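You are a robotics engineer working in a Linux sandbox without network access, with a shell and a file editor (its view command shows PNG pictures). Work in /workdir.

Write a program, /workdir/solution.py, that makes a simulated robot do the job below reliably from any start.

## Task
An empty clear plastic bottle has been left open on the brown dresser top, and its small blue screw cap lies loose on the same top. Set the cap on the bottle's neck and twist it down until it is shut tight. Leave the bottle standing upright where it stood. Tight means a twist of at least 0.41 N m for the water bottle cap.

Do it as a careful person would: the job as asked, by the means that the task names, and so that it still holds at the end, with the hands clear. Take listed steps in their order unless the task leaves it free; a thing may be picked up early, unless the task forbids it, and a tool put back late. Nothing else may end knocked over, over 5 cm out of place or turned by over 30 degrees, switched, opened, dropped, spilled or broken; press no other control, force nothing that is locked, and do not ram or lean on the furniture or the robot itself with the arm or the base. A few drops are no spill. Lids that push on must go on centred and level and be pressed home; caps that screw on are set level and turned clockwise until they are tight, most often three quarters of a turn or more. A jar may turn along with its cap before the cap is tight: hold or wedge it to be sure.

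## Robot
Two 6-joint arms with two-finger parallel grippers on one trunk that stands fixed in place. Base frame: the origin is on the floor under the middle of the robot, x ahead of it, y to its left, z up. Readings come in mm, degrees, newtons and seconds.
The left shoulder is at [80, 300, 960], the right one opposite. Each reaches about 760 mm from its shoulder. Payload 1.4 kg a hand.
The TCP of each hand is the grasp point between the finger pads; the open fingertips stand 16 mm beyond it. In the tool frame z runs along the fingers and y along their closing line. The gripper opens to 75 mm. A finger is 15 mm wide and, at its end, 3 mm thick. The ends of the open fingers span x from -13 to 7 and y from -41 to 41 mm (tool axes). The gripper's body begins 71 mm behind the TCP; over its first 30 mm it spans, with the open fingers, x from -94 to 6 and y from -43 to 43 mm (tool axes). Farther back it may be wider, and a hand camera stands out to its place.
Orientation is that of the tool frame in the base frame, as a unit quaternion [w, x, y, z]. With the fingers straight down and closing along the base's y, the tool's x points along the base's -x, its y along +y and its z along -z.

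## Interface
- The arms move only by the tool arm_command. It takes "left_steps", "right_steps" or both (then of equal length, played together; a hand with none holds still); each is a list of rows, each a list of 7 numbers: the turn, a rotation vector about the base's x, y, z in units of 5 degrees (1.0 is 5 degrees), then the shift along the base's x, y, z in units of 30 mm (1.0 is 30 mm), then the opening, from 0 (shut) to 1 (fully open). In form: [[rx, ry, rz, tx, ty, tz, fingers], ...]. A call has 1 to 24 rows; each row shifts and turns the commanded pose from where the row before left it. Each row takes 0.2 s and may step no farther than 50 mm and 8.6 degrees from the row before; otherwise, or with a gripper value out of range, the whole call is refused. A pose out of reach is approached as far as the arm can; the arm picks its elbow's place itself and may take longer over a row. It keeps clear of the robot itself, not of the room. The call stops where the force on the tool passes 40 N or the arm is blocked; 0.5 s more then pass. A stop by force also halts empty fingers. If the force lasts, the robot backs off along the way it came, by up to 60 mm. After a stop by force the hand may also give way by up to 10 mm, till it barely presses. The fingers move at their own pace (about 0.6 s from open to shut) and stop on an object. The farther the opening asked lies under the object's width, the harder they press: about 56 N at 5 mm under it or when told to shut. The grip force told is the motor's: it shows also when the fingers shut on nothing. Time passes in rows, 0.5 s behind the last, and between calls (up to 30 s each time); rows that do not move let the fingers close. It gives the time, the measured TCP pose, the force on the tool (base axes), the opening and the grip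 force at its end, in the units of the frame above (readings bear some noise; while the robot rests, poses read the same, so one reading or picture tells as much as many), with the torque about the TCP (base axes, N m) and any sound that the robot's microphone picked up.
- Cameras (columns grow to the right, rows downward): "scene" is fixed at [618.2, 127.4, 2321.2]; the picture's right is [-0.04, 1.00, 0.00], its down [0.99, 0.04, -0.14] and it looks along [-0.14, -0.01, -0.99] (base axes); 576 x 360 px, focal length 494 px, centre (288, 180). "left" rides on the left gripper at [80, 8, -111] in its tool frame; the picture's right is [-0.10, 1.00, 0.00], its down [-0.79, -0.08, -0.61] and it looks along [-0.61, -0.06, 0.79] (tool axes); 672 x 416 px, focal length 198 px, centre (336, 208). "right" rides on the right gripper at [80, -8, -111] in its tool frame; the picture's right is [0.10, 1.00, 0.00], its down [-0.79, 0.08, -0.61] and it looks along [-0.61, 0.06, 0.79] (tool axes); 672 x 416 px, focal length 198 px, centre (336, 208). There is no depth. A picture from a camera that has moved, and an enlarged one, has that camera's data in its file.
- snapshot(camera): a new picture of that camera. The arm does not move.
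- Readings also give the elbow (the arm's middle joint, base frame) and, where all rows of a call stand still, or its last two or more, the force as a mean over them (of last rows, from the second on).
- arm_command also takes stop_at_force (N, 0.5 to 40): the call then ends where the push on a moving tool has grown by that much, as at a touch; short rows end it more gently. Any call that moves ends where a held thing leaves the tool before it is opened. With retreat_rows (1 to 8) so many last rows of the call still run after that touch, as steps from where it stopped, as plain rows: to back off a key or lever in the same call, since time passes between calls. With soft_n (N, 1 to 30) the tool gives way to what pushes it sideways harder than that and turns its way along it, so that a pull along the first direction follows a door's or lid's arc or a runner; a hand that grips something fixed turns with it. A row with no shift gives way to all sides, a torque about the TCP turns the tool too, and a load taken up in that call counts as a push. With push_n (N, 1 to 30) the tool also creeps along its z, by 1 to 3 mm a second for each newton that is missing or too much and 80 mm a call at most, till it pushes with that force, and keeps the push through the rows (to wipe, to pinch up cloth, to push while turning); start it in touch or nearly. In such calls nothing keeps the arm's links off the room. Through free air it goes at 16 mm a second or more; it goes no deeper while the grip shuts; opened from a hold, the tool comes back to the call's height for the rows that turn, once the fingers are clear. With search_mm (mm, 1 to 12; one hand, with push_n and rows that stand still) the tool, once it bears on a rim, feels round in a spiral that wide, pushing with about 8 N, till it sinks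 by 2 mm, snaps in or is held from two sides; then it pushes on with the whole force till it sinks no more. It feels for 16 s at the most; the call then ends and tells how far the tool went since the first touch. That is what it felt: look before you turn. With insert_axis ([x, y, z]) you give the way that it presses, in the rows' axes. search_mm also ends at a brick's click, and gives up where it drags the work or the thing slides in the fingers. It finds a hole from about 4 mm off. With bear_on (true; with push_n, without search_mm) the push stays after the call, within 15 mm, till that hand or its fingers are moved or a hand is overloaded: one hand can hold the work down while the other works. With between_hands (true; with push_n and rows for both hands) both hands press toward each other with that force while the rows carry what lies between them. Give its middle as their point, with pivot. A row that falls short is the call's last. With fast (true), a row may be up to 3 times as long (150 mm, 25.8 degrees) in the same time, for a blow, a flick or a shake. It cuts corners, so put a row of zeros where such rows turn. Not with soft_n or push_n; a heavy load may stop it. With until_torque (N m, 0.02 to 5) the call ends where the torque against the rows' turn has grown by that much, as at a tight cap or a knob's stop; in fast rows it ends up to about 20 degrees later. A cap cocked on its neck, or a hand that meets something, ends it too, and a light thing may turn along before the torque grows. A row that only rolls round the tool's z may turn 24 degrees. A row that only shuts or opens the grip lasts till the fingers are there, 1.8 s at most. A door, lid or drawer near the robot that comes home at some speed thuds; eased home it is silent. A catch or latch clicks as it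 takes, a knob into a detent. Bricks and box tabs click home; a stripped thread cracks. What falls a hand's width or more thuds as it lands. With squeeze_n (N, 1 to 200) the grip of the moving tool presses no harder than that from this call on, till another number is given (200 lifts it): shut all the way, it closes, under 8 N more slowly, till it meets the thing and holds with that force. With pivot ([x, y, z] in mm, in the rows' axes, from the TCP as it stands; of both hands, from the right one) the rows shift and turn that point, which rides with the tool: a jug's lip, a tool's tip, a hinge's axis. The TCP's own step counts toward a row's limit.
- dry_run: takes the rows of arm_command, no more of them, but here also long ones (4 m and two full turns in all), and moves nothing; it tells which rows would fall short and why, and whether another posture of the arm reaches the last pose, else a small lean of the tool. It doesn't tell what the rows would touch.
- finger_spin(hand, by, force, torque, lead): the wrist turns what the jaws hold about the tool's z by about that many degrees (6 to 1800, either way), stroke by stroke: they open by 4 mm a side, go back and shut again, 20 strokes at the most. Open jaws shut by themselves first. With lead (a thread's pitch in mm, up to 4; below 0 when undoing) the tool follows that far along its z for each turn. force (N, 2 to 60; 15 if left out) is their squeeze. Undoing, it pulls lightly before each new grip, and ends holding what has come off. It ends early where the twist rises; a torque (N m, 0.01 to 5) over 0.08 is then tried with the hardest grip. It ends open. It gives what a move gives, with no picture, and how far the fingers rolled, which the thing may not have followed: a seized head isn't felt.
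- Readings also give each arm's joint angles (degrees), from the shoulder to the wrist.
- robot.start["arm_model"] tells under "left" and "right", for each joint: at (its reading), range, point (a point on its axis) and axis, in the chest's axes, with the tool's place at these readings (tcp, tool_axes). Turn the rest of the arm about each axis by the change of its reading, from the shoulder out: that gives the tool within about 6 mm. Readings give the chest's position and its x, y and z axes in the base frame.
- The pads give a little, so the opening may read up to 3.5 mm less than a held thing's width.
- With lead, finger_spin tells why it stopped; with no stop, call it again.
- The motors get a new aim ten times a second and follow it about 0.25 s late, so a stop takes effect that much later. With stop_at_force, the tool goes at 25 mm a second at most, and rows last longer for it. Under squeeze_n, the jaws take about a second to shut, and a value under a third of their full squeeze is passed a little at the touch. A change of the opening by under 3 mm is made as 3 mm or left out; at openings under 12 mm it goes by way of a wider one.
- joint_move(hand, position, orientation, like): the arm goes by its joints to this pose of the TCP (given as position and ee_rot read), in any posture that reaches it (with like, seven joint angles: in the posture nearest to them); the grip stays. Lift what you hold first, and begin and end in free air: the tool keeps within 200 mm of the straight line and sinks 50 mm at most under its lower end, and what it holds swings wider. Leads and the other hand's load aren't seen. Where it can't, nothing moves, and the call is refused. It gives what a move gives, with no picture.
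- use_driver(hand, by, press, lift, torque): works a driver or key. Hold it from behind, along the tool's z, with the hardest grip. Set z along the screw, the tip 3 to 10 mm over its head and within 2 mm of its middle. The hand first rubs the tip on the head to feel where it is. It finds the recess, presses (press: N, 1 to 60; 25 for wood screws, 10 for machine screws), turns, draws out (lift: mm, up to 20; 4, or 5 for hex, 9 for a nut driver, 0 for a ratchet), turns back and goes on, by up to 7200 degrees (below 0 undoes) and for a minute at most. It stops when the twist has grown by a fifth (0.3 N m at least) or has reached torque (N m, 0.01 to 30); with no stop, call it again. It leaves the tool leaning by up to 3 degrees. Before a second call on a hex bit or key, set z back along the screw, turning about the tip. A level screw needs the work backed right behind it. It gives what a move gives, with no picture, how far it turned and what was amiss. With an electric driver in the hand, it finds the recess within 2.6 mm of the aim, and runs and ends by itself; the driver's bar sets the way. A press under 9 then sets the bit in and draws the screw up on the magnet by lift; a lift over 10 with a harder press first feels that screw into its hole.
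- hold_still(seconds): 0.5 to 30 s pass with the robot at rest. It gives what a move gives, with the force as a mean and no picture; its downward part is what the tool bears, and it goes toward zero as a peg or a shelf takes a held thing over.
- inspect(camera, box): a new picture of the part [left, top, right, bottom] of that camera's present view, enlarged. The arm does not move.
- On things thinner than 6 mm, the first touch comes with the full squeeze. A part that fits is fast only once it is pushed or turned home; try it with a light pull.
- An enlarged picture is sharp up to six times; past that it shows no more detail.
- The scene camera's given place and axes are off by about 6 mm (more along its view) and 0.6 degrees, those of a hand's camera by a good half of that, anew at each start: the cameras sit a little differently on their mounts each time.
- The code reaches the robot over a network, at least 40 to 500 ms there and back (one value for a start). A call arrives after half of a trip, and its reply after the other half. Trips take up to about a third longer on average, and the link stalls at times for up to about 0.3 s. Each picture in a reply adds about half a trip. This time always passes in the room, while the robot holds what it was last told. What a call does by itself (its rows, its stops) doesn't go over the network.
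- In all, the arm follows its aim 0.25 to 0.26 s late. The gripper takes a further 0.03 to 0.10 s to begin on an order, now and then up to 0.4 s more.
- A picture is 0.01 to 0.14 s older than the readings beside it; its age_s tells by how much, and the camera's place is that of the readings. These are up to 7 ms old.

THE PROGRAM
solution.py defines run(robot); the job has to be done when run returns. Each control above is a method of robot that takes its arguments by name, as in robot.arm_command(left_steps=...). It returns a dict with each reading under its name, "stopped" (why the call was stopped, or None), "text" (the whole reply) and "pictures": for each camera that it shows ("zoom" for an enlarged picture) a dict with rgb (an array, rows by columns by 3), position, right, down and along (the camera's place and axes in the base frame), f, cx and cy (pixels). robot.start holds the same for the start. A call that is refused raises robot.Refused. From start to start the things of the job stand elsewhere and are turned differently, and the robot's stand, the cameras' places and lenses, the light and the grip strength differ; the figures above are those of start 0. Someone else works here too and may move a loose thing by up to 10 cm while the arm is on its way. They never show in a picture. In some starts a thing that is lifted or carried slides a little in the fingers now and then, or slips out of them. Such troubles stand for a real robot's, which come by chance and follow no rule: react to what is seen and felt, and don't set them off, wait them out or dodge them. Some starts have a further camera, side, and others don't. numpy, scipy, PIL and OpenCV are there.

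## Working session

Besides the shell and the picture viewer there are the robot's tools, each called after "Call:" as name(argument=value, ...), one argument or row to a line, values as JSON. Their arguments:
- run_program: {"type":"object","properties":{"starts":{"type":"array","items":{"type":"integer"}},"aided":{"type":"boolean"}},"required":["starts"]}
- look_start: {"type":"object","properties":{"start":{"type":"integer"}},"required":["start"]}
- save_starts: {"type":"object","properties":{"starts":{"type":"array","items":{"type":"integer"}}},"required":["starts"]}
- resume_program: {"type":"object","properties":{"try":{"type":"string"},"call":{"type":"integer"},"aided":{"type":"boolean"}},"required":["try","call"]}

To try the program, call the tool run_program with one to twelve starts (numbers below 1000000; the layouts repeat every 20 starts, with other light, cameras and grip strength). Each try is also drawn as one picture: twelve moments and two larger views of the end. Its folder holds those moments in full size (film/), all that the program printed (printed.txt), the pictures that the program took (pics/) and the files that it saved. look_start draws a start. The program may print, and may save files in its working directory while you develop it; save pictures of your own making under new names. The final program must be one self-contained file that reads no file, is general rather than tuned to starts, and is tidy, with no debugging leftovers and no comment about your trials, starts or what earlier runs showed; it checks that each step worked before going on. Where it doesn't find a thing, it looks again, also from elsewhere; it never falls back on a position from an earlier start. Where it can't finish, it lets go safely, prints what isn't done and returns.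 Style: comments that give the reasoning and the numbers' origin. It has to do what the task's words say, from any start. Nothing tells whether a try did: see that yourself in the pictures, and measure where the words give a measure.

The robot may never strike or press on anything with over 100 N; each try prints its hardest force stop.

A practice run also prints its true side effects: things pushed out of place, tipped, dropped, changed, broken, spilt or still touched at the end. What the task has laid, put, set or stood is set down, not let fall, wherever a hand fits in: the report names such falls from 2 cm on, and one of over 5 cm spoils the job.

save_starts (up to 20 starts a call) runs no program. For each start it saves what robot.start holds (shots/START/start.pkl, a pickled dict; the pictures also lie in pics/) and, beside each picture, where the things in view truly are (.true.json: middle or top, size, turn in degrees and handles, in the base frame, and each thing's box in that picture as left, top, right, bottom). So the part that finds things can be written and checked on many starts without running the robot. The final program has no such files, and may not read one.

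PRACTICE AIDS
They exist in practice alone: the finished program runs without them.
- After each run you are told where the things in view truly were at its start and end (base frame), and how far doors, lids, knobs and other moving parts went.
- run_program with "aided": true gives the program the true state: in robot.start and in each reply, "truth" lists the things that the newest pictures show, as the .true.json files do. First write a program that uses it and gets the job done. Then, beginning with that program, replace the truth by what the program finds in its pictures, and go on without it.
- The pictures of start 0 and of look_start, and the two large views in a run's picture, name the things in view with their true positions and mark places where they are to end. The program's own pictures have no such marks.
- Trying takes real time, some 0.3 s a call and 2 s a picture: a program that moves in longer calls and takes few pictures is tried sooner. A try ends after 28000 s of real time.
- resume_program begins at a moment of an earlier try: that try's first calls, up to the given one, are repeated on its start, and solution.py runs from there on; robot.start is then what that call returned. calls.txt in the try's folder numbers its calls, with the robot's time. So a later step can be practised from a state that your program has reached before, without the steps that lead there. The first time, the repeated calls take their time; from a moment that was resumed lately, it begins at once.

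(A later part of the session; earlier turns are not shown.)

Call:
run_program(
  starts=[205,207,208,209,212,215,216,218,306,311,314,310],
)

```text
start 205: the program ran to its end; ended at 195 s after 151 calls; force stops 0; side effects: none; picture: runs/026_start205/film.png
truly, at the start (base frame, mm): water bottle middle [606.0, 85.0, 1033.0], turned 163.0 degrees; water bottle cap middle [670.0, 270.0, 930.0], turned -180.0 degrees; walnut middle [691.0, -306.0, 938.0], turned 110.0 degrees; walnut middle [708.0, -336.0, 942.0], turned 42.0 degrees; walnut middle [711.0, -265.0, 939.0], turned 123.0 degrees; dresser top drawer middle [713.0, 220.0, 785.0], slid to 0.0 (shut 0.0, open 300.0); nut bowl middle [740.0, -299.0, 940.0], turned -180.0 degrees; walnut middle [747.0, -303.0, 941.0], turned 25.0 degrees; walnut middle [749.0, -265.0, 941.0], turned -21.0 degrees; walnut middle [759.0, -334.0, 939.0], turned 60.0 degrees; walnut middle [781.0, -283.0, 942.0], turned -129.0 degrees; sideboard left door middle [570.0, -198.0, 515.0], turned to 0.0 degrees (shut 0.0, open 95.0); pomegranate middle [722.0, -561.0, 953.0], turned 114.0 degrees; dresser third drawer middle [713.0, 220.0, 592.0], slid to 0.0 (shut 0.0, open 300.0)
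truly, at the end (base frame, mm): water bottle middle [605.0, 86.0, 1034.0], turned 168.0 degrees; water bottle cap middle [605.0, 86.0, 1141.0], turned -115.0 degrees; walnut middle [711.0, -265.0, 939.0], turned 123.0 degrees; walnut middle [749.0, -265.0, 941.0], turned -21.0 degrees; walnut middle [691.0, -306.0, 938.0], turned 110.0 degrees; dresser top drawer middle [713.0, 220.0, 785.0], slid to 0.0 (shut 0.0, open 300.0); nut bowl middle [740.0, -299.0, 940.0], turned -180.0 degrees; walnut middle [747.0, -303.0, 941.0], turned 25.0 degrees; walnut middle [708.0, -336.0, 942.0], turned 42.0 degrees; nougat tin lid middle [929.0, -29.0, 1025.0], turned to -0.0 degrees (shut 0.0, open 115.0); walnut middle [781.0, -283.0, 942.0], turned -129.0 degrees; mulberries tin lid middle [929.0, 81.0, 1025.0], turned to -0.0 degrees (shut 0.0, open 115.0); store light switch middle [620.0, 636.0, 1250.0], turned to 7.0 degrees (shut -7.0, open 7.0); nougat tin middle [930.0, -29.0, 972.0], turned -90.0 degrees; mulberries tin middle [930.0, 81.0, 972.0], turned -90.0 degrees
truly, parts that move: dresser top drawer slides from 0 (shut) to 300 (open) mm: 0 at the start, 0 to 0 on the way, 0 at the end; sideboard left door turns from 0 (shut) to 95 (open) degrees: 0 at the start, 0 to 0 on the way, 0 at the end; dresser third drawer slides from 0 (shut) to 300 (open) mm: 0 at the start, 0 to 0 on the way, 0 at the end; store light switch turns from -7 (shut) to 7 (open) degrees: 7 at the start, 7 to 7 on the way, 7 at the end; nougat tin lid turns from 0 (shut) to 115 (open) degrees: -0 at the start, -0 to -0 on the way, -0 at the end; mulberries tin lid turns from 0 (shut) to 115 (open) degrees: -0 at the start, -0 to -0 on the way, -0 at the end; rock sugar tin lid turns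 from 0 (shut) to 115 (open) degrees: -0 at the start, -0 to -0 on the way, -0 at the end; raisins tin lid turns from 0 (shut) to 115 (open) degrees: -0 at the start, -0 to -0 on the way, -0 at the end
Done: the cap is tight and the bottle stands where it stood.

start 207: the program ran to its end; ended at 237 s after 157 calls; force stops 0; side effects: none; picture: runs/026_start207/film.png
truly, at the start (base frame, mm): water bottle middle [663.0, 62.0, 1033.0], turned 161.0 degrees; water bottle cap middle [620.0, 270.0, 930.0], turned -180.0 degrees; walnut middle [641.0, -263.0, 938.0], turned 110.0 degrees; walnut middle [658.0, -293.0, 942.0], turned 42.0 degrees; walnut middle [661.0, -222.0, 939.0], turned 123.0 degrees; dresser top drawer middle [663.0, 220.0, 785.0], slid to 0.0 (shut 0.0, open 300.0); nut bowl middle [690.0, -256.0, 940.0], turned -180.0 degrees; walnut middle [697.0, -260.0, 941.0], turned 25.0 degrees; walnut middle [699.0, -222.0, 941.0], turned -21.0 degrees; walnut middle [709.0, -291.0, 939.0], turned 60.0 degrees; walnut middle [731.0, -240.0, 942.0], turned -129.0 degrees; pomegranate middle [672.0, -518.0, 953.0], turned 114.0 degrees; pomegranate middle [726.0, -455.0, 957.0], turned -175.0 degrees; pomegranate bowl middle [710.0, -526.0, 948.0], turned -180.0 degrees; sideboard left door middle [520.0, -198.0, 515.0], turned to 0.0 degrees (shut 0.0, open 95.0); dresser third drawer middle [663.0, 220.0, 592.0], slid to 0.0 (shut 0.0, open 300.0)
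truly, at the end (base frame, mm): water bottle middle [665.0, 63.0, 1033.0], turned 164.0 degrees; water bottle cap middle [665.0, 63.0, 1141.0], turned -118.0 degrees; walnut middle [661.0, -222.0, 939.0], turned 123.0 degrees; walnut middle [699.0, -222.0, 941.0], turned -21.0 degrees; walnut middle [641.0, -263.0, 938.0], turned 110.0 degrees; nougat tin lid middle [879.0, 14.0, 1025.0], turned to -0.0 degrees (shut 0.0, open 115.0); nut bowl middle [690.0, -256.0, 940.0], turned -180.0 degrees; walnut middle [697.0, -260.0, 941.0], turned 25.0 degrees; walnut middle [731.0, -240.0, 942.0], turned -129.0 degrees; rock sugar tin lid middle [879.0, -96.0, 1025.0], turned to -0.0 degrees (shut 0.0, open 115.0); nougat tin middle [880.0, 14.0, 972.0], turned -90.0 degrees; walnut middle [658.0, -293.0, 942.0], turned 42.0 degrees; mulberries tin lid middle [879.0, 124.0, 1025.0], turned to -0.0 degrees (shut 0.0, open 115.0); rock sugar tin middle [880.0, -96.0, 972.0], turned -90.0 degrees; walnut middle [709.0, -291.0, 939.0], turned 60.0 degrees; mulberries tin middle [880.0, 124.0, 972.0], turned -90.0 degrees
truly, parts that move: dresser top drawer slides from 0 (shut) to 300 (open) mm: 0 at the start, 0 to 0 on the way, 0 at the end; sideboard left door turns from 0 (shut) to 95 (open) degrees: 0 at the start, 0 to 0 on the way, 0 at the end; dresser third drawer slides from 0 (shut) to 300 (open) mm: 0 at the start, 0 to 0 on the way, 0 at the end; store light switch turns from -7 (shut) to 7 (open) degrees: 7 at the start, 7 to 7 on the way, 7 at the end; nougat tin lid turns from 0 (shut) to 115 (open) degrees: -0 at the start, -0 to -0 on the way, -0 at the end; rock sugar tin lid turns from 0 (shut) to 115 (open) degrees: -0 at the start, -0 to -0 on the way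, -0 at the end; mulberries tin lid turns from 0 (shut) to 115 (open) degrees: -0 at the start, -0 to -0 on the way, -0 at the end; melon seeds tin lid turns from 0 (shut) to 115 (open) degrees: -0 at the start, -0 to -0 on the way, -0 at the end
Done: the cap is tight and the bottle stands where it stood.

start 208: the program ran to its end; ended at 167 s after 153 calls; force stops 0; side effects: none; picture: runs/026_start208/film.png
truly, at the start (base frame, mm): water bottle middle [624.0, -68.0, 1033.0], turned -20.0 degrees; walnut middle [587.0, -267.0, 938.0], turned 110.0 degrees; walnut middle [607.0, -226.0, 939.0], turned 123.0 degrees; nut bowl middle [636.0, -260.0, 940.0], turned -180.0 degrees; walnut middle [645.0, -226.0, 941.0], turned -21.0 degrees; water bottle cap middle [670.0, 220.0, 930.0], turned -180.0 degrees; walnut middle [677.0, -244.0, 942.0], turned -129.0 degrees; pomegranate middle [672.0, -459.0, 957.0], turned -175.0 degrees; pomegranate middle [618.0, -522.0, 953.0], turned 114.0 degrees; pomegranate bowl middle [656.0, -530.0, 948.0], turned -180.0 degrees; dresser top drawer middle [713.0, 170.0, 785.0], slid to 0.0 (shut 0.0, open 300.0); pomegranate middle [642.0, -613.0, 963.0], turned -76.0 degrees; sideboard left door middle [570.0, -248.0, 515.0], turned to 0.0 degrees (shut 0.0, open 95.0); pistachios tin middle [826.0, 340.0, 972.0], turned -90.0 degrees; raisins tin middle [826.0, 230.0, 972.0], turned -90.0 degrees; melon seeds tin middle [826.0, -210.0, 972.0], turned -90.0 degrees
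truly, at the end (base frame, mm): water bottle middle [630.0, -67.0, 1034.0], turned -22.0 degrees; water bottle cap middle [631.0, -67.0, 1141.0], turned -127.0 degrees; walnut middle [607.0, -226.0, 939.0], turned 123.0 degrees; walnut middle [645.0, -226.0, 941.0], turned -21.0 degrees; walnut middle [587.0, -267.0, 938.0], turned 110.0 degrees; nut bowl middle [636.0, -260.0, 940.0], turned -180.0 degrees; walnut middle [643.0, -264.0, 941.0], turned 25.0 degrees; walnut middle [604.0, -297.0, 942.0], turned 42.0 degrees; walnut middle [677.0, -244.0, 942.0], turned -129.0 degrees; walnut middle [655.0, -295.0, 939.0], turned 60.0 degrees; rock sugar tin lid middle [825.0, -100.0, 1025.0], turned to -0.0 degrees (shut 0.0, open 115.0); melon seeds tin lid middle [825.0, -210.0, 1025.0], turned to -0.0 degrees (shut 0.0, open 115.0); rock sugar tin middle [826.0, -100.0, 972.0], turned -90.0 degrees; nougat tin lid middle [825.0, 10.0, 1025.0], turned to -0.0 degrees (shut 0.0, open 115.0); melon seeds tin middle [826.0, -210.0, 972.0], turned -90.0 degrees; nougat tin middle [826.0, 10.0, 972.0], turned -90.0 degrees
truly, parts that move: dresser top drawer slides from 0 (shut) to 300 (open) mm: 0 at the start, 0 to 0 on the way, 0 at the end; sideboard left door turns from 0 (shut) to 95 (open) degrees: 0 at the start, 0 to 0 on the way, 0 at the end; store light switch turns from -7 (shut) to 7 (open) degrees: 7 at the start, 7 to 7 on the way, 7 at the end; rock sugar tin lid turns from 0 (shut) to 115 (open) degrees: -0 at the start, -0 to -0 on the way, -0 at the end; melon seeds tin lid turns from 0 (shut) to 115 (open) degrees: -0 at the start, -0 to -0 on the way, -0 at the end; nougat tin lid turns from 0 (shut) to 115 (open) degrees: -0 at the start, -0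 to -0 on the way, -0 at the end; mulberries tin lid turns from 0 (shut) to 115 (open) degrees: -0 at the start, -0 to -0 on the way, -0 at the end; dresser third drawer slides from 0 (shut) to 300 (open) mm: 0 at the start, 0 to 0 on the way, 0 at the end
Done: the cap is tight and the bottle stands where it stood.

start 209: the program ran to its end; ended at 178 s after 143 calls; force stops 0; side effects: none; picture: runs/026_start209/film.png
truly, at the start (base frame, mm): water bottle middle [566.0, 29.0, 1033.0], turned 175.0 degrees; water bottle cap middle [620.0, 270.0, 930.0], turned -180.0 degrees; walnut middle [641.0, -258.0, 938.0], turned 110.0 degrees; walnut middle [658.0, -288.0, 942.0], turned 42.0 degrees; walnut middle [661.0, -217.0, 939.0], turned 123.0 degrees; dresser top drawer middle [663.0, 220.0, 785.0], slid to 0.0 (shut 0.0, open 300.0); nut bowl middle [690.0, -251.0, 940.0], turned -180.0 degrees; walnut middle [697.0, -255.0, 941.0], turned 25.0 degrees; walnut middle [699.0, -217.0, 941.0], turned -21.0 degrees; walnut middle [709.0, -286.0, 939.0], turned 60.0 degrees; walnut middle [731.0, -235.0, 942.0], turned -129.0 degrees; pomegranate middle [672.0, -513.0, 953.0], turned 114.0 degrees; pomegranate middle [726.0, -450.0, 957.0], turned -175.0 degrees; pomegranate bowl middle [710.0, -521.0, 948.0], turned -180.0 degrees; sideboard left door middle [520.0, -198.0, 515.0], turned to 0.0 degrees (shut 0.0, open 95.0); dresser third drawer middle [663.0, 220.0, 592.0], slid to 0.0 (shut 0.0, open 300.0)
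truly, at the end (base frame, mm): water bottle middle [570.0, 31.0, 1034.0], turned 171.0 degrees; water bottle cap middle [570.0, 31.0, 1141.0], turned -122.0 degrees; walnut middle [661.0, -217.0, 939.0], turned 123.0 degrees; walnut middle [641.0, -258.0, 938.0], turned 110.0 degrees; walnut middle [699.0, -217.0, 941.0], turned -21.0 degrees; nut bowl middle [690.0, -251.0, 940.0], turned -180.0 degrees; walnut middle [658.0, -288.0, 942.0], turned 42.0 degrees; walnut middle [697.0, -255.0, 941.0], turned 25.0 degrees; walnut middle [731.0, -235.0, 942.0], turned -129.0 degrees; walnut middle [709.0, -286.0, 939.0], turned 60.0 degrees; store light switch middle [570.0, 636.0, 1250.0], turned to 7.0 degrees (shut -7.0, open 7.0); nougat tin lid middle [879.0, 19.0, 1025.0], turned to -0.0 degrees (shut 0.0, open 115.0); rock sugar tin lid middle [879.0, -91.0, 1025.0], turned to -0.0 degrees (shut 0.0, open 115.0); nougat tin middle [880.0, 19.0, 972.0], turned -90.0 degrees; rock sugar tin middle [880.0, -91.0, 972.0], turned -90.0 degrees; dresser top drawer middle [663.0, 220.0, 785.0], slid to 0.0 (shut 0.0, open 300.0)
truly, parts that move: dresser top drawer slides from 0 (shut) to 300 (open) mm: 0 at the start, 0 to 0 on the way, 0 at the end; sideboard left door turns from 0 (shut) to 95 (open) degrees: 0 at the start, 0 to 0 on the way, 0 at the end; dresser third drawer slides from 0 (shut) to 300 (open) mm: 0 at the start, 0 to 0 on the way, 0 at the end; store light switch turns from -7 (shut) to 7 (open) degrees: 7 at the start, 7 to 7 on the way, 7 at the end; nougat tin lid turns from 0 (shut) to 115 (open) degrees: -0 at the start, -0 to -0 on the way, -0 at the end; rock sugar tin lid turns from 0 (shut) to 115 (open) degrees: -0 at the start, -0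 to -0 on the way, -0 at the end; mulberries tin lid turns from 0 (shut) to 115 (open) degrees: -0 at the start, -0 to -0 on the way, -0 at the end; raisins tin lid turns from 0 (shut) to 115 (open) degrees: -0 at the start, -0 to -0 on the way, -0 at the end
Done: the cap is tight and the bottle stands where it stood.

start 212: the program ran to its end; ended at 172 s after 144 calls; force stops 0; side effects: none; picture: runs/026_start212/film.png
truly, at the start (base frame, mm): water bottle middle [598.0, -68.0, 1033.0], turned -34.0 degrees; walnut middle [562.0, -267.0, 938.0], turned 110.0 degrees; walnut middle [579.0, -297.0, 942.0], turned 42.0 degrees; walnut middle [582.0, -226.0, 939.0], turned 123.0 degrees; nut bowl middle [611.0, -260.0, 940.0], turned -180.0 degrees; walnut middle [618.0, -264.0, 941.0], turned 25.0 degrees; walnut middle [630.0, -295.0, 939.0], turned 60.0 degrees; walnut middle [620.0, -226.0, 941.0], turned -21.0 degrees; water bottle cap middle [620.0, 220.0, 930.0], turned -180.0 degrees; walnut middle [652.0, -244.0, 942.0], turned -129.0 degrees; dresser top drawer middle [663.0, 170.0, 785.0], slid to 0.0 (shut 0.0, open 300.0); pomegranate bowl middle [631.0, -530.0, 948.0], turned -180.0 degrees; sideboard left door middle [520.0, -248.0, 515.0], turned to 0.0 degrees (shut 0.0, open 95.0); pistachios tin middle [801.0, 340.0, 972.0], turned -90.0 degrees; dresser third drawer middle [663.0, 170.0, 592.0], slid to 0.0 (shut 0.0, open 300.0); raisins tin middle [801.0, 230.0, 972.0], turned -90.0 degrees
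truly, at the end (base frame, mm): water bottle middle [600.0, -66.0, 1034.0], turned -24.0 degrees; water bottle cap middle [600.0, -66.0, 1141.0], turned -120.0 degrees; walnut middle [582.0, -226.0, 939.0], turned 123.0 degrees; walnut middle [620.0, -226.0, 941.0], turned -21.0 degrees; walnut middle [562.0, -267.0, 938.0], turned 110.0 degrees; nut bowl middle [611.0, -260.0, 940.0], turned -180.0 degrees; walnut middle [618.0, -264.0, 941.0], turned 25.0 degrees; walnut middle [579.0, -297.0, 942.0], turned 42.0 degrees; walnut middle [652.0, -244.0, 942.0], turned -129.0 degrees; walnut middle [630.0, -295.0, 939.0], turned 60.0 degrees; rock sugar tin lid middle [800.0, -100.0, 1025.0], turned to -0.0 degrees (shut 0.0, open 115.0); melon seeds tin lid middle [800.0, -210.0, 1025.0], turned to -0.0 degrees (shut 0.0, open 115.0); rock sugar tin middle [801.0, -100.0, 972.0], turned -90.0 degrees; nougat tin lid middle [800.0, 10.0, 1025.0], turned to -0.0 degrees (shut 0.0, open 115.0); melon seeds tin middle [801.0, -210.0, 972.0], turned -90.0 degrees; nougat tin middle [801.0, 10.0, 972.0], turned -90.0 degrees
truly, parts that move: dresser top drawer slides from 0 (shut) to 300 (open) mm: 0 at the start, 0 to 0 on the way, 0 at the end; sideboard left door turns from 0 (shut) to 95 (open) degrees: 0 at the start, 0 to 0 on the way, 0 at the end; dresser third drawer slides from 0 (shut) to 300 (open) mm: 0 at the start, 0 to 0 on the way, 0 at the end; store light switch turns from -7 (shut) to 7 (open) degrees: 7 at the start, 7 to 7 on the way, 7 at the end; melon seeds tin lid turns from 0 (shut) to 115 (open) degrees: -0 at the start, -0 to -0 on the way, -0 at the end; rock sugar tin lid turns from 0 (shut) to 115 (open) degrees: -0 at the start, -0 to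 -0 on the way, -0 at the end; nougat tin lid turns from 0 (shut) to 115 (open) degrees: -0 at the start, -0 to -0 on the way, -0 at the end; mulberries tin lid turns from 0 (shut) to 115 (open) degrees: -0 at the start, -0 to -0 on the way, -0 at the end
Done: the cap is tight and the bottle stands where it stood.

start 215: the program ran to its end; ended at 167 s after 145 calls; force stops 0; side effects: none; picture: runs/026_start215/film.png
truly, at the start (base frame, mm): water bottle middle [631.0, 86.0, 1033.0], turned -38.0 degrees; water bottle cap middle [670.0, 270.0, 930.0], turned -180.0 degrees; walnut middle [691.0, -246.0, 938.0], turned 110.0 degrees; walnut middle [708.0, -276.0, 942.0], turned 42.0 degrees; walnut middle [711.0, -205.0, 939.0], turned 123.0 degrees; dresser top drawer middle [713.0, 220.0, 785.0], slid to 0.0 (shut 0.0, open 300.0); nut bowl middle [740.0, -239.0, 940.0], turned -180.0 degrees; walnut middle [759.0, -274.0, 939.0], turned 60.0 degrees; walnut middle [749.0, -205.0, 941.0], turned -21.0 degrees; pomegranate middle [722.0, -501.0, 953.0], turned 114.0 degrees; walnut middle [781.0, -223.0, 942.0], turned -129.0 degrees; pomegranate middle [776.0, -438.0, 957.0], turned -175.0 degrees; sideboard left door middle [570.0, -198.0, 515.0], turned to 0.0 degrees (shut 0.0, open 95.0); pomegranate bowl middle [760.0, -509.0, 948.0], turned -180.0 degrees; dresser third drawer middle [713.0, 220.0, 592.0], slid to 0.0 (shut 0.0, open 300.0)
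truly, at the end (base frame, mm): water bottle middle [634.0, 84.0, 1034.0], turned -44.0 degrees; water bottle cap middle [634.0, 84.0, 1141.0], turned -126.0 degrees; walnut middle [711.0, -205.0, 939.0], turned 123.0 degrees; walnut middle [691.0, -246.0, 938.0], turned 110.0 degrees; walnut middle [749.0, -205.0, 941.0], turned -21.0 degrees; nut bowl middle [740.0, -239.0, 940.0], turned -180.0 degrees; walnut middle [747.0, -243.0, 941.0], turned 25.0 degrees; walnut middle [708.0, -276.0, 942.0], turned 42.0 degrees; walnut middle [781.0, -223.0, 942.0], turned -129.0 degrees; nougat tin lid middle [929.0, 31.0, 1025.0], turned to -0.0 degrees (shut 0.0, open 115.0); walnut middle [759.0, -274.0, 939.0], turned 60.0 degrees; dresser top drawer middle [713.0, 220.0, 785.0], slid to 0.0 (shut 0.0, open 300.0); rock sugar tin lid middle [929.0, -79.0, 1025.0], turned to -0.0 degrees (shut 0.0, open 115.0); nougat tin middle [930.0, 31.0, 972.0], turned -90.0 degrees; mulberries tin lid middle [929.0, 141.0, 1025.0], turned to -0.0 degrees (shut 0.0, open 115.0); rock sugar tin middle [930.0, -79.0, 972.0], turned -90.0 degrees
truly, parts that move: dresser top drawer slides from 0 (shut) to 300 (open) mm: 0 at the start, 0 to 0 on the way, 0 at the end; sideboard left door turns from 0 (shut) to 95 (open) degrees: 0 at the start, 0 to 0 on the way, 0 at the end; dresser third drawer slides from 0 (shut) to 300 (open) mm: 0 at the start, 0 to 0 on the way, 0 at the end; store light switch turns from -7 (shut) to 7 (open) degrees: 7 at the start, 7 to 7 on the way, 7 at the end; nougat tin lid turns from 0 (shut) to 115 (open) degrees: -0 at the start, -0 to -0 on the way, -0 at the end; rock sugar tin lid turns from 0 (shut) to 115 (open) degrees: -0 at the start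, -0 to -0 on the way, -0 at the end; mulberries tin lid turns from 0 (shut) to 115 (open) degrees: -0 at the start, -0 to -0 on the way, -0 at the end; raisins tin lid turns from 0 (shut) to 115 (open) degrees: -0 at the start, -0 to -0 on the way, -0 at the end
Done: the cap is tight and the bottle stands where it stood.

start 216: the program ran to its end; ended at 236 s after 146 calls; force stops 0; side effects: none; picture: runs/026_start216/film.png
truly, at the start (base frame, mm): water bottle middle [583.0, -36.0, 1033.0], turned 167.0 degrees; water bottle cap middle [670.0, 220.0, 930.0], turned -180.0 degrees; walnut middle [691.0, -342.0, 938.0], turned 110.0 degrees; walnut middle [711.0, -301.0, 939.0], turned 123.0 degrees; walnut middle [708.0, -372.0, 942.0], turned 42.0 degrees; nut bowl middle [740.0, -335.0, 940.0], turned -180.0 degrees; dresser top drawer middle [713.0, 170.0, 785.0], slid to 0.0 (shut 0.0, open 300.0); walnut middle [749.0, -301.0, 941.0], turned -21.0 degrees; walnut middle [747.0, -339.0, 941.0], turned 25.0 degrees; walnut middle [759.0, -370.0, 939.0], turned 60.0 degrees; walnut middle [781.0, -319.0, 942.0], turned -129.0 degrees; sideboard left door middle [570.0, -248.0, 515.0], turned to 0.0 degrees (shut 0.0, open 95.0); dresser third drawer middle [713.0, 170.0, 592.0], slid to 0.0 (shut 0.0, open 300.0); pomegranate middle [776.0, -534.0, 957.0], turned -175.0 degrees; pomegranate middle [722.0, -597.0, 953.0], turned 114.0 degrees
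truly, at the end (base frame, mm): water bottle middle [589.0, -34.0, 1034.0], turned 165.0 degrees; water bottle cap middle [589.0, -34.0, 1141.0], turned -123.0 degrees; walnut middle [711.0, -301.0, 939.0], turned 123.0 degrees; walnut middle [691.0, -342.0, 938.0], turned 110.0 degrees; walnut middle [749.0, -301.0, 941.0], turned -21.0 degrees; nut bowl middle [740.0, -335.0, 940.0], turned -180.0 degrees; walnut middle [708.0, -372.0, 942.0], turned 42.0 degrees; walnut middle [747.0, -339.0, 941.0], turned 25.0 degrees; store light switch middle [620.0, 586.0, 1250.0], turned to 7.0 degrees (shut -7.0, open 7.0); walnut middle [781.0, -319.0, 942.0], turned -129.0 degrees; walnut middle [759.0, -370.0, 939.0], turned 60.0 degrees
truly, parts that move: dresser top drawer slides from 0 (shut) to 300 (open) mm: 0 at the start, 0 to 0 on the way, 0 at the end; sideboard left door turns from 0 (shut) to 95 (open) degrees: 0 at the start, 0 to 0 on the way, 0 at the end; dresser third drawer slides from 0 (shut) to 300 (open) mm: 0 at the start, 0 to 0 on the way, 0 at the end; store light switch turns from -7 (shut) to 7 (open) degrees: 7 at the start, 7 to 7 on the way, 7 at the end; nougat tin lid turns from 0 (shut) to 115 (open) degrees: -0 at the start, -0 to -0 on the way, -0 at the end; rock sugar tin lid turns from 0 (shut) to 115 (open) degrees: -0 at the start, -0 to -0 on the way, -0 at the end; mulberries tin lid turns from 0 (shut) to 115 (open) degrees: -0 at the start, -0 to -0 on the way, -0 at the end; pistachios tin lid turns from 0 (shut) to 115 (open) degrees: -0 at the start, -0 to -0 on the way, -0 at the end
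Done: the cap is tight and the bottle stands where it stood.

start 218: the program ran to its end; ended at 202 s after 142 calls; force stops 0; side effects: none; picture: runs/026_start218/film.png
truly, at the start (base frame, mm): water bottle middle [606.0, 73.0, 1033.0], turned 7.0 degrees; water bottle cap middle [670.0, 220.0, 930.0], turned -180.0 degrees; walnut middle [691.0, -315.0, 938.0], turned 110.0 degrees; walnut middle [708.0, -345.0, 942.0], turned 42.0 degrees; walnut middle [711.0, -274.0, 939.0], turned 123.0 degrees; nut bowl middle [740.0, -308.0, 940.0], turned -180.0 degrees; walnut middle [747.0, -312.0, 941.0], turned 25.0 degrees; walnut middle [749.0, -274.0, 941.0], turned -21.0 degrees; dresser top drawer middle [713.0, 170.0, 785.0], slid to 0.0 (shut 0.0, open 300.0); walnut middle [759.0, -343.0, 939.0], turned 60.0 degrees; walnut middle [781.0, -292.0, 942.0], turned -129.0 degrees; sideboard left door middle [570.0, -248.0, 515.0], turned to 0.0 degrees (shut 0.0, open 95.0)
truly, at the end (base frame, mm): water bottle middle [610.0, 77.0, 1034.0], turned -5.0 degrees; water bottle cap middle [610.0, 77.0, 1141.0], turned -134.0 degrees; walnut middle [711.0, -274.0, 939.0], turned 123.0 degrees; walnut middle [749.0, -274.0, 941.0], turned -21.0 degrees; dresser top drawer middle [713.0, 170.0, 785.0], slid to 0.0 (shut 0.0, open 300.0); walnut middle [691.0, -315.0, 938.0], turned 110.0 degrees; store light switch middle [620.0, 586.0, 1250.0], turned to 7.0 degrees (shut -7.0, open 7.0); nut bowl middle [740.0, -308.0, 940.0], turned -180.0 degrees; walnut middle [747.0, -312.0, 941.0], turned 25.0 degrees; nougat tin lid middle [929.0, -38.0, 1025.0], turned to -0.0 degrees (shut 0.0, open 115.0); mulberries tin lid middle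 [929.0, 72.0, 1025.0], turned to -0.0 degrees (shut 0.0, open 115.0); walnut middle [708.0, -345.0, 942.0], turned 42.0 degrees; walnut middle [781.0, -292.0, 942.0], turned -129.0 degrees; nougat tin middle [930.0, -38.0, 972.0], turned -90.0 degrees; mulberries tin middle [930.0, 72.0, 972.0], turned -90.0 degrees
truly, parts that move: dresser top drawer slides from 0 (shut) to 300 (open) mm: 0 at the start, 0 to 0 on the way, 0 at the end; sideboard left door turns from 0 (shut) to 95 (open) degrees: 0 at the start, 0 to 0 on the way, 0 at the end; store light switch turns from -7 (shut) to 7 (open) degrees: 7 at the start, 7 to 7 on the way, 7 at the end; nougat tin lid turns from 0 (shut) to 115 (open) degrees: -0 at the start, -0 to -0 on the way, -0 at the end; mulberries tin lid turns from 0 (shut) to 115 (open) degrees: -0 at the start, -0 to -0 on the way, -0 at the end; rock sugar tin lid turns from 0 (shut) to 115 (open) degrees: -0 at the start, -0 to -0 on the way, -0 at the end; raisins tin lid turns from 0 (shut) to 115 (open) degrees: -0 at the start, -0 to -0 on the way, -0 at the end; pistachios tin lid turns from 0 (shut) to 115 (open) degrees: -0 at the start, -0 to -0 on the way, -0 at the end
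Done: the cap is tight and the bottle stands where it stood.

start 306: the program ran to its end; ended at 205 s after 156 calls; force stops 0; side effects: none; picture: runs/026_start306/film.png
truly, at the start (base frame, mm): water bottle middle [667.0, 127.0, 1033.0], turned -79.0 degrees; water bottle cap middle [670.0, 220.0, 930.0], turned -180.0 degrees; walnut middle [691.0, -330.0, 938.0], turned 110.0 degrees; walnut middle [711.0, -289.0, 939.0], turned 123.0 degrees; walnut middle [708.0, -360.0, 942.0], turned 42.0 degrees; nut bowl middle [740.0, -323.0, 940.0], turned -180.0 degrees; dresser top drawer middle [713.0, 170.0, 785.0], slid to 0.0 (shut 0.0, open 300.0); walnut middle [749.0, -289.0, 941.0], turned -21.0 degrees; walnut middle [747.0, -327.0, 941.0], turned 25.0 degrees; walnut middle [759.0, -358.0, 939.0], turned 60.0 degrees; walnut middle [781.0, -307.0, 942.0], turned -129.0 degrees; sideboard left door middle [570.0, -248.0, 515.0], turned to 0.0 degrees (shut 0.0, open 95.0); pomegranate middle [722.0, -585.0, 953.0], turned 114.0 degrees; pomegranate middle [776.0, -522.0, 957.0], turned -175.0 degrees; dresser third drawer middle [713.0, 170.0, 592.0], slid to 0.0 (shut 0.0, open 300.0)
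truly, at the end (base frame, mm): water bottle middle [669.0, 138.0, 1034.0], turned -63.0 degrees; water bottle cap middle [669.0, 138.0, 1141.0], turned -101.0 degrees; dresser top drawer middle [713.0, 170.0, 785.0], slid to 0.0 (shut 0.0, open 300.0); mulberries tin lid middle [929.0, 57.0, 1025.0], turned to -0.0 degrees (shut 0.0, open 115.0); raisins tin lid middle [929.0, 167.0, 1025.0], turned to -0.0 degrees (shut 0.0, open 115.0); mulberries tin middle [930.0, 57.0, 972.0], turned -90.0 degrees; nougat tin lid middle [929.0, -53.0, 1025.0], turned to -0.0 degrees (shut 0.0, open 115.0); raisins tin middle [930.0, 167.0, 972.0], turned -90.0 degrees; nougat tin middle [930.0, -53.0, 972.0], turned -90.0 degrees; store light switch middle [620.0, 586.0, 1250.0], turned to 7.0 degrees (shut -7.0, open 7.0); walnut middle [711.0, -289.0, 939.0], turned 123.0 degrees; pistachios tin lid middle [929.0, 277.0, 1025.0], turned to -0.0 degrees (shut 0.0, open 115.0); walnut middle [749.0, -289.0, 941.0], turned -21.0 degrees; rock sugar tin lid middle [929.0, -163.0, 1025.0], turned to -0.0 degrees (shut 0.0, open 115.0); pistachios tin middle [930.0, 277.0, 972.0], turned -90.0 degrees; walnut middle [691.0, -330.0, 938.0], turned 110.0 degrees
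truly, parts that move: dresser top drawer slides from 0 (shut) to 300 (open) mm: 0 at the start, 0 to 0 on the way, 0 at the end; sideboard left door turns from 0 (shut) to 95 (open) degrees: 0 at the start, 0 to 0 on the way, 0 at the end; dresser third drawer slides from 0 (shut) to 300 (open) mm: 0 at the start, 0 to 0 on the way, 0 at the end; store light switch turns from -7 (shut) to 7 (open) degrees: 7 at the start, 7 to 7 on the way, 7 at the end; mulberries tin lid turns from 0 (shut) to 115 (open) degrees: -0 at the start, -0 to -0 on the way, -0 at the end; nougat tin lid turns from 0 (shut) to 115 (open) degrees: -0 at the start, -0 to -0 on the way, -0 at the end; raisins tin lid turns from 0 (shut) to 115 (open) degrees: -0 at the start, -0 to -0 on the way, -0 at the end; rock sugar tin lid turns from 0 (shut) to 115 (open) degrees: -0 at the start, -0 to -0 on the way, -0 at the end
Done: the cap is tight and the bottle stands where it stood.

start 311: the program ran to its end; ended at 172 s after 159 calls; force stops 0; side effects: none; picture: runs/026_start311/film.png
truly, at the start (base frame, mm): water bottle middle [741.0, 6.0, 1033.0], turned 105.0 degrees; water bottle cap middle [620.0, 220.0, 930.0], turned -180.0 degrees; walnut middle [641.0, -388.0, 938.0], turned 110.0 degrees; walnut middle [661.0, -347.0, 939.0], turned 123.0 degrees; walnut middle [658.0, -418.0, 942.0], turned 42.0 degrees; nut bowl middle [690.0, -381.0, 940.0], turned -180.0 degrees; walnut middle [699.0, -347.0, 941.0], turned -21.0 degrees; walnut middle [697.0, -385.0, 941.0], turned 25.0 degrees; dresser top drawer middle [663.0, 170.0, 785.0], slid to 0.0 (shut 0.0, open 300.0); walnut middle [709.0, -416.0, 939.0], turned 60.0 degrees; walnut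 middle [731.0, -365.0, 942.0], turned -129.0 degrees; sideboard left door middle [520.0, -248.0, 515.0], turned to 0.0 degrees (shut 0.0, open 95.0); dresser third drawer middle [663.0, 170.0, 592.0], slid to 0.0 (shut 0.0, open 300.0); pomegranate middle [726.0, -580.0, 957.0], turned -175.0 degrees; pomegranate middle [672.0, -643.0, 953.0], turned 114.0 degrees
truly, at the end (base frame, mm): water bottle middle [735.0, 5.0, 1034.0], turned 105.0 degrees; water bottle cap middle [734.0, 6.0, 1141.0], turned -121.0 degrees; mulberries tin lid middle [879.0, -1.0, 1025.0], turned to -0.0 degrees (shut 0.0, open 115.0); nougat tin lid middle [879.0, -111.0, 1025.0], turned to -0.0 degrees (shut 0.0, open 115.0); mulberries tin middle [880.0, -1.0, 972.0], turned -90.0 degrees; nougat tin middle [880.0, -111.0, 972.0], turned -90.0 degrees; raisins tin lid middle [879.0, 109.0, 1025.0], turned to -0.0 degrees (shut 0.0, open 115.0); rock sugar tin lid middle [879.0, -221.0, 1025.0], turned to -0.0 degrees (shut 0.0, open 115.0); raisins tin middle [880.0, 109.0, 972.0], turned -90.0 degrees; rock sugar tin middle [880.0, -221.0, 972.0], turned -90.0 degrees; walnut middle [661.0, -347.0, 939.0], turned 123.0 degrees; walnut middle [699.0, -347.0, 941.0], turned -21.0 degrees; store light switch middle [570.0, 586.0, 1250.0], turned to 7.0 degrees (shut -7.0, open 7.0); walnut middle [731.0, -365.0, 942.0], turned -129.0 degrees; pistachios tin lid middle [879.0, 219.0, 1025.0], turned to -0.0 degrees (shut 0.0, open 115.0); dresser top drawer middle [663.0, 170.0, 785.0], slid to 0.0 (shut 0.0, open 300.0)
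truly, parts that move: dresser top drawer slides from 0 (shut) to 300 (open) mm: 0 at the start, 0 to 0 on the way, 0 at the end; sideboard left door turns from 0 (shut) to 95 (open) degrees: 0 at the start, 0 to 0 on the way, 0 at the end; dresser third drawer slides from 0 (shut) to 300 (open) mm: 0 at the start, 0 to 0 on the way, 0 at the end; store light switch turns from -7 (shut) to 7 (open) degrees: 7 at the start, 7 to 7 on the way, 7 at the end; nougat tin lid turns from 0 (shut) to 115 (open) degrees: -0 at the start, -0 to -0 on the way, -0 at the end; mulberries tin lid turns from 0 (shut) to 115 (open) degrees: -0 at the start, -0 to -0 on the way, -0 at the end; rock sugar tin lid turns from 0 (shut) to 115 (open) degrees: -0 at the start, -0 to -0 on the way, -0 at the end; raisins tin lid turns from 0 (shut) to 115 (open) degrees: -0 at the start, -0 to -0 on the way, -0 at the end
Done: the cap is tight and the bottle stands where it stood.

start 314: the program ran to its end; ended at 181 s after 152 calls; force stops 0; side effects: none; picture: runs/026_start314/film.png
truly, at the start (base frame, mm): water bottle middle [735.0, 8.0, 1033.0], turned -110.0 degrees; water bottle cap middle [670.0, 220.0, 930.0], turned -180.0 degrees; walnut middle [691.0, -379.0, 938.0], turned 110.0 degrees; walnut middle [711.0, -338.0, 939.0], turned 123.0 degrees; walnut middle [708.0, -409.0, 942.0], turned 42.0 degrees; nut bowl middle [740.0, -372.0, 940.0], turned -180.0 degrees; dresser top drawer middle [713.0, 170.0, 785.0], slid to 0.0 (shut 0.0, open 300.0); walnut middle [749.0, -338.0, 941.0], turned -21.0 degrees; walnut middle [747.0, -376.0, 941.0], turned 25.0 degrees; walnut middle [759.0, -407.0, 939.0], turned 60.0 degrees; walnut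 middle [781.0, -356.0, 942.0], turned -129.0 degrees; sideboard left door middle [570.0, -248.0, 515.0], turned to 0.0 degrees (shut 0.0, open 95.0)
truly, at the end (base frame, mm): water bottle middle [737.0, 8.0, 1034.0], turned -110.0 degrees; water bottle cap middle [736.0, 7.0, 1141.0], turned -124.0 degrees; mulberries tin lid middle [929.0, 8.0, 1025.0], turned to -0.0 degrees (shut 0.0, open 115.0); nougat tin lid middle [929.0, -102.0, 1025.0], turned to -0.0 degrees (shut 0.0, open 115.0); mulberries tin middle [930.0, 8.0, 972.0], turned -90.0 degrees; nougat tin middle [930.0, -102.0, 972.0], turned -90.0 degrees; walnut middle [711.0, -338.0, 939.0], turned 123.0 degrees; raisins tin lid middle [929.0, 118.0, 1025.0], turned to -0.0 degrees (shut 0.0, open 115.0); walnut middle [749.0, -338.0, 941.0], turned -21.0 degrees; rock sugar tin lid middle [929.0, -212.0, 1025.0], turned to -0.0 degrees (shut 0.0, open 115.0); raisins tin middle [930.0, 118.0, 972.0], turned -90.0 degrees; rock sugar tin middle [930.0, -212.0, 972.0], turned -90.0 degrees; walnut middle [691.0, -379.0, 938.0], turned 110.0 degrees; walnut middle [781.0, -356.0, 942.0], turned -129.0 degrees; nut bowl middle [740.0, -372.0, 940.0], turned -180.0 degrees; dresser top drawer middle [713.0, 170.0, 785.0], slid to 0.0 (shut 0.0, open 300.0)
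truly, parts that move: dresser top drawer slides from 0 (shut) to 300 (open) mm: 0 at the start, 0 to 0 on the way, 0 at the end; sideboard left door turns from 0 (shut) to 95 (open) degrees: 0 at the start, 0 to 0 on the way, 0 at the end; store light switch turns from -7 (shut) to 7 (open) degrees: 7 at the start, 7 to 7 on the way, 7 at the end; nougat tin lid turns from 0 (shut) to 115 (open) degrees: -0 at the start, -0 to -0 on the way, -0 at the end; mulberries tin lid turns from 0 (shut) to 115 (open) degrees: -0 at the start, -0 to -0 on the way, -0 at the end; rock sugar tin lid turns from 0 (shut) to 115 (open) degrees: -0 at the start, -0 to -0 on the way, -0 at the end; raisins tin lid turns from 0 (shut) to 115 (open) degrees: -0 at the start, -0 to -0 on the way, -0 at the end; pistachios tin lid turns from 0 (shut) to 115 (open) degrees: -0 at the start, -0 to -0 on the way, -0 at the end
Done: the cap is tight and the bottle stands where it stood.

start 310: the program ran to its end; ended at 181 s after 170 calls; force stops 0; side effects: none; picture: runs/026_start310/film.png
truly, at the start (base frame, mm): water bottle middle [629.0, -103.0, 1033.0], turned 11.0 degrees; walnut middle [647.0, -317.0, 938.0], turned 110.0 degrees; walnut middle [667.0, -276.0, 939.0], turned 123.0 degrees; walnut middle [664.0, -347.0, 942.0], turned 42.0 degrees; nut bowl middle [696.0, -310.0, 940.0], turned -180.0 degrees; water bottle cap middle [670.0, 170.0, 930.0], turned -180.0 degrees; dresser top drawer middle [713.0, 120.0, 785.0], slid to 0.0 (shut 0.0, open 300.0); pomegranate middle [678.0, -572.0, 953.0], turned 114.0 degrees; sideboard left door middle [570.0, -298.0, 515.0], turned to 0.0 degrees (shut 0.0, open 95.0); pomegranate bowl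 middle [716.0, -580.0, 948.0], turned -180.0 degrees
truly, at the end (base frame, mm): water bottle middle [633.0, -103.0, 1034.0], turned 7.0 degrees; water bottle cap middle [633.0, -103.0, 1141.0], turned -129.0 degrees; walnut middle [667.0, -276.0, 939.0], turned 123.0 degrees; walnut middle [647.0, -317.0, 938.0], turned 110.0 degrees; walnut middle [705.0, -276.0, 941.0], turned -21.0 degrees; nut bowl middle [696.0, -310.0, 940.0], turned -180.0 degrees; walnut middle [664.0, -347.0, 942.0], turned 42.0 degrees; walnut middle [703.0, -314.0, 941.0], turned 25.0 degrees; walnut middle [737.0, -294.0, 942.0], turned -129.0 degrees; walnut middle [715.0, -345.0, 939.0], turned 60.0 degrees; rock sugar tin lid middle [885.0, -150.0, 1025.0], turned to -0.0 degrees (shut 0.0, open 115.0); store light switch middle [620.0, 536.0, 1250.0], turned to 7.0 degrees (shut -7.0, open 7.0); nougat tin lid middle [885.0, -40.0, 1025.0], turned to -0.0 degrees (shut 0.0, open 115.0); rock sugar tin middle [886.0, -150.0, 972.0], turned -90.0 degrees; melon seeds tin lid middle [885.0, -260.0, 1025.0], turned to -0.0 degrees (shut 0.0, open 115.0); nougat tin middle [886.0, -40.0, 972.0], turned -90.0 degrees
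truly, parts that move: dresser top drawer slides from 0 (shut) to 300 (open) mm: 0 at the start, 0 to 0 on the way, 0 at the end; sideboard left door turns from 0 (shut) to 95 (open) degrees: 0 at the start, 0 to 0 on the way, 0 at the end; store light switch turns from -7 (shut) to 7 (open) degrees: 7 at the start, 7 to 7 on the way, 7 at the end; store door turns from 0 (shut) to 100 (open) degrees: 0 at the start, 0 to 0 on the way, 0 at the end; rock sugar tin lid turns from 0 (shut) to 115 (open) degrees: -0 at the start, -0 to -0 on the way, -0 at the end; melon seeds tin lid turns from 0 (shut) to 115 (open) degrees: -0 at the start, -0 to -0 on the way, -0 at the end; nougat tin lid turns from 0 (shut) to 115 (open) degrees: -0 at the start, -0 to -0 on the way, -0 at the end; mulberries tin lid turns from 0 (shut) to 115 (open) degrees: -0 at the start, -0 to -0 on the way, -0 at the end
Done: the cap is tight and the bottle stands where it stood.
```

View /workdir/runs/026_start306/film.png

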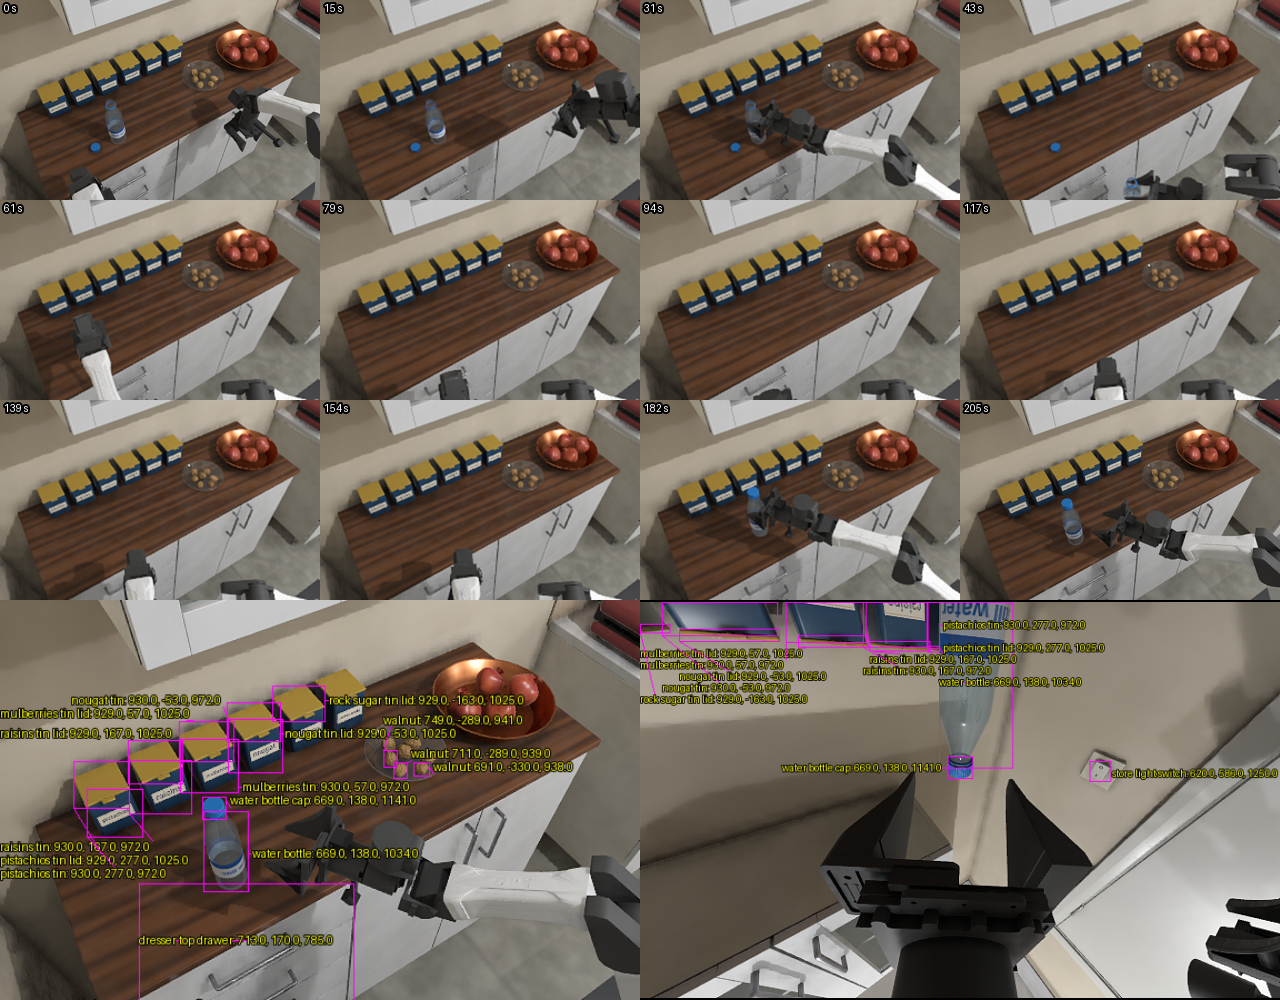

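```bash
cd /workdir/runs; ls 026_start306 026_start306/film | head -40; sed -n 95,135p 026_start306/calls.txt | cut -c1-220; cat 026_*/printed.txt | sort | uniq -c
```

```text
026_start306:
calls.txt
film
film.png
pics
printed.txt
solution.py

026_start306/film:
00_0s.png
01_15s.png
02_31s.png
03_43s.png
04_61s.png
05_79s.png
06_94s.png
07_117s.png
08_139s.png
09_154s.png
10_182s.png
11_205s.png
95 120.3 s arm_command
96 123.9 s arm_command
97 127.5 s arm_command
98 127.8 s inspect
99 129.5 s arm_command
100 129.8 s inspect
101 131.2 s arm_command
102 131.4 s inspect
103 132.6 s arm_command
104 132.8 s inspect
105 135.6 s arm_command
106 137.4 s arm_command
107 139.2 s arm_command
108 141.2 s arm_command
109 143.0 s arm_command
110 144.9 s arm_command
111 146.6 s arm_command
112 147.8 s arm_command
113 148.0 s inspect
114 150.4 s arm_command
115 150.7 s inspect
116 152.5 s arm_command
117 152.7 s inspect
118 154.5 s arm_command
119 156.1 s arm_command
120 157.4 s arm_command
121 159.0 s arm_command
122 161.6 s arm_command
123 161.9 s inspect
124 162.7 s inspect
125 165.2 s arm_command
126 167.6 s arm_command
127 167.9 s inspect
128 169.2 s arm_command
129 170.4 s arm_command
130 171.6 s arm_command
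131 172.8 s arm_command
132 174.0 s arm_command
133 174.2 s inspect
134 177.6 s arm_command
135 178.0 s inspect
     12 Done: the cap is tight and the bottle stands where it stood.
```

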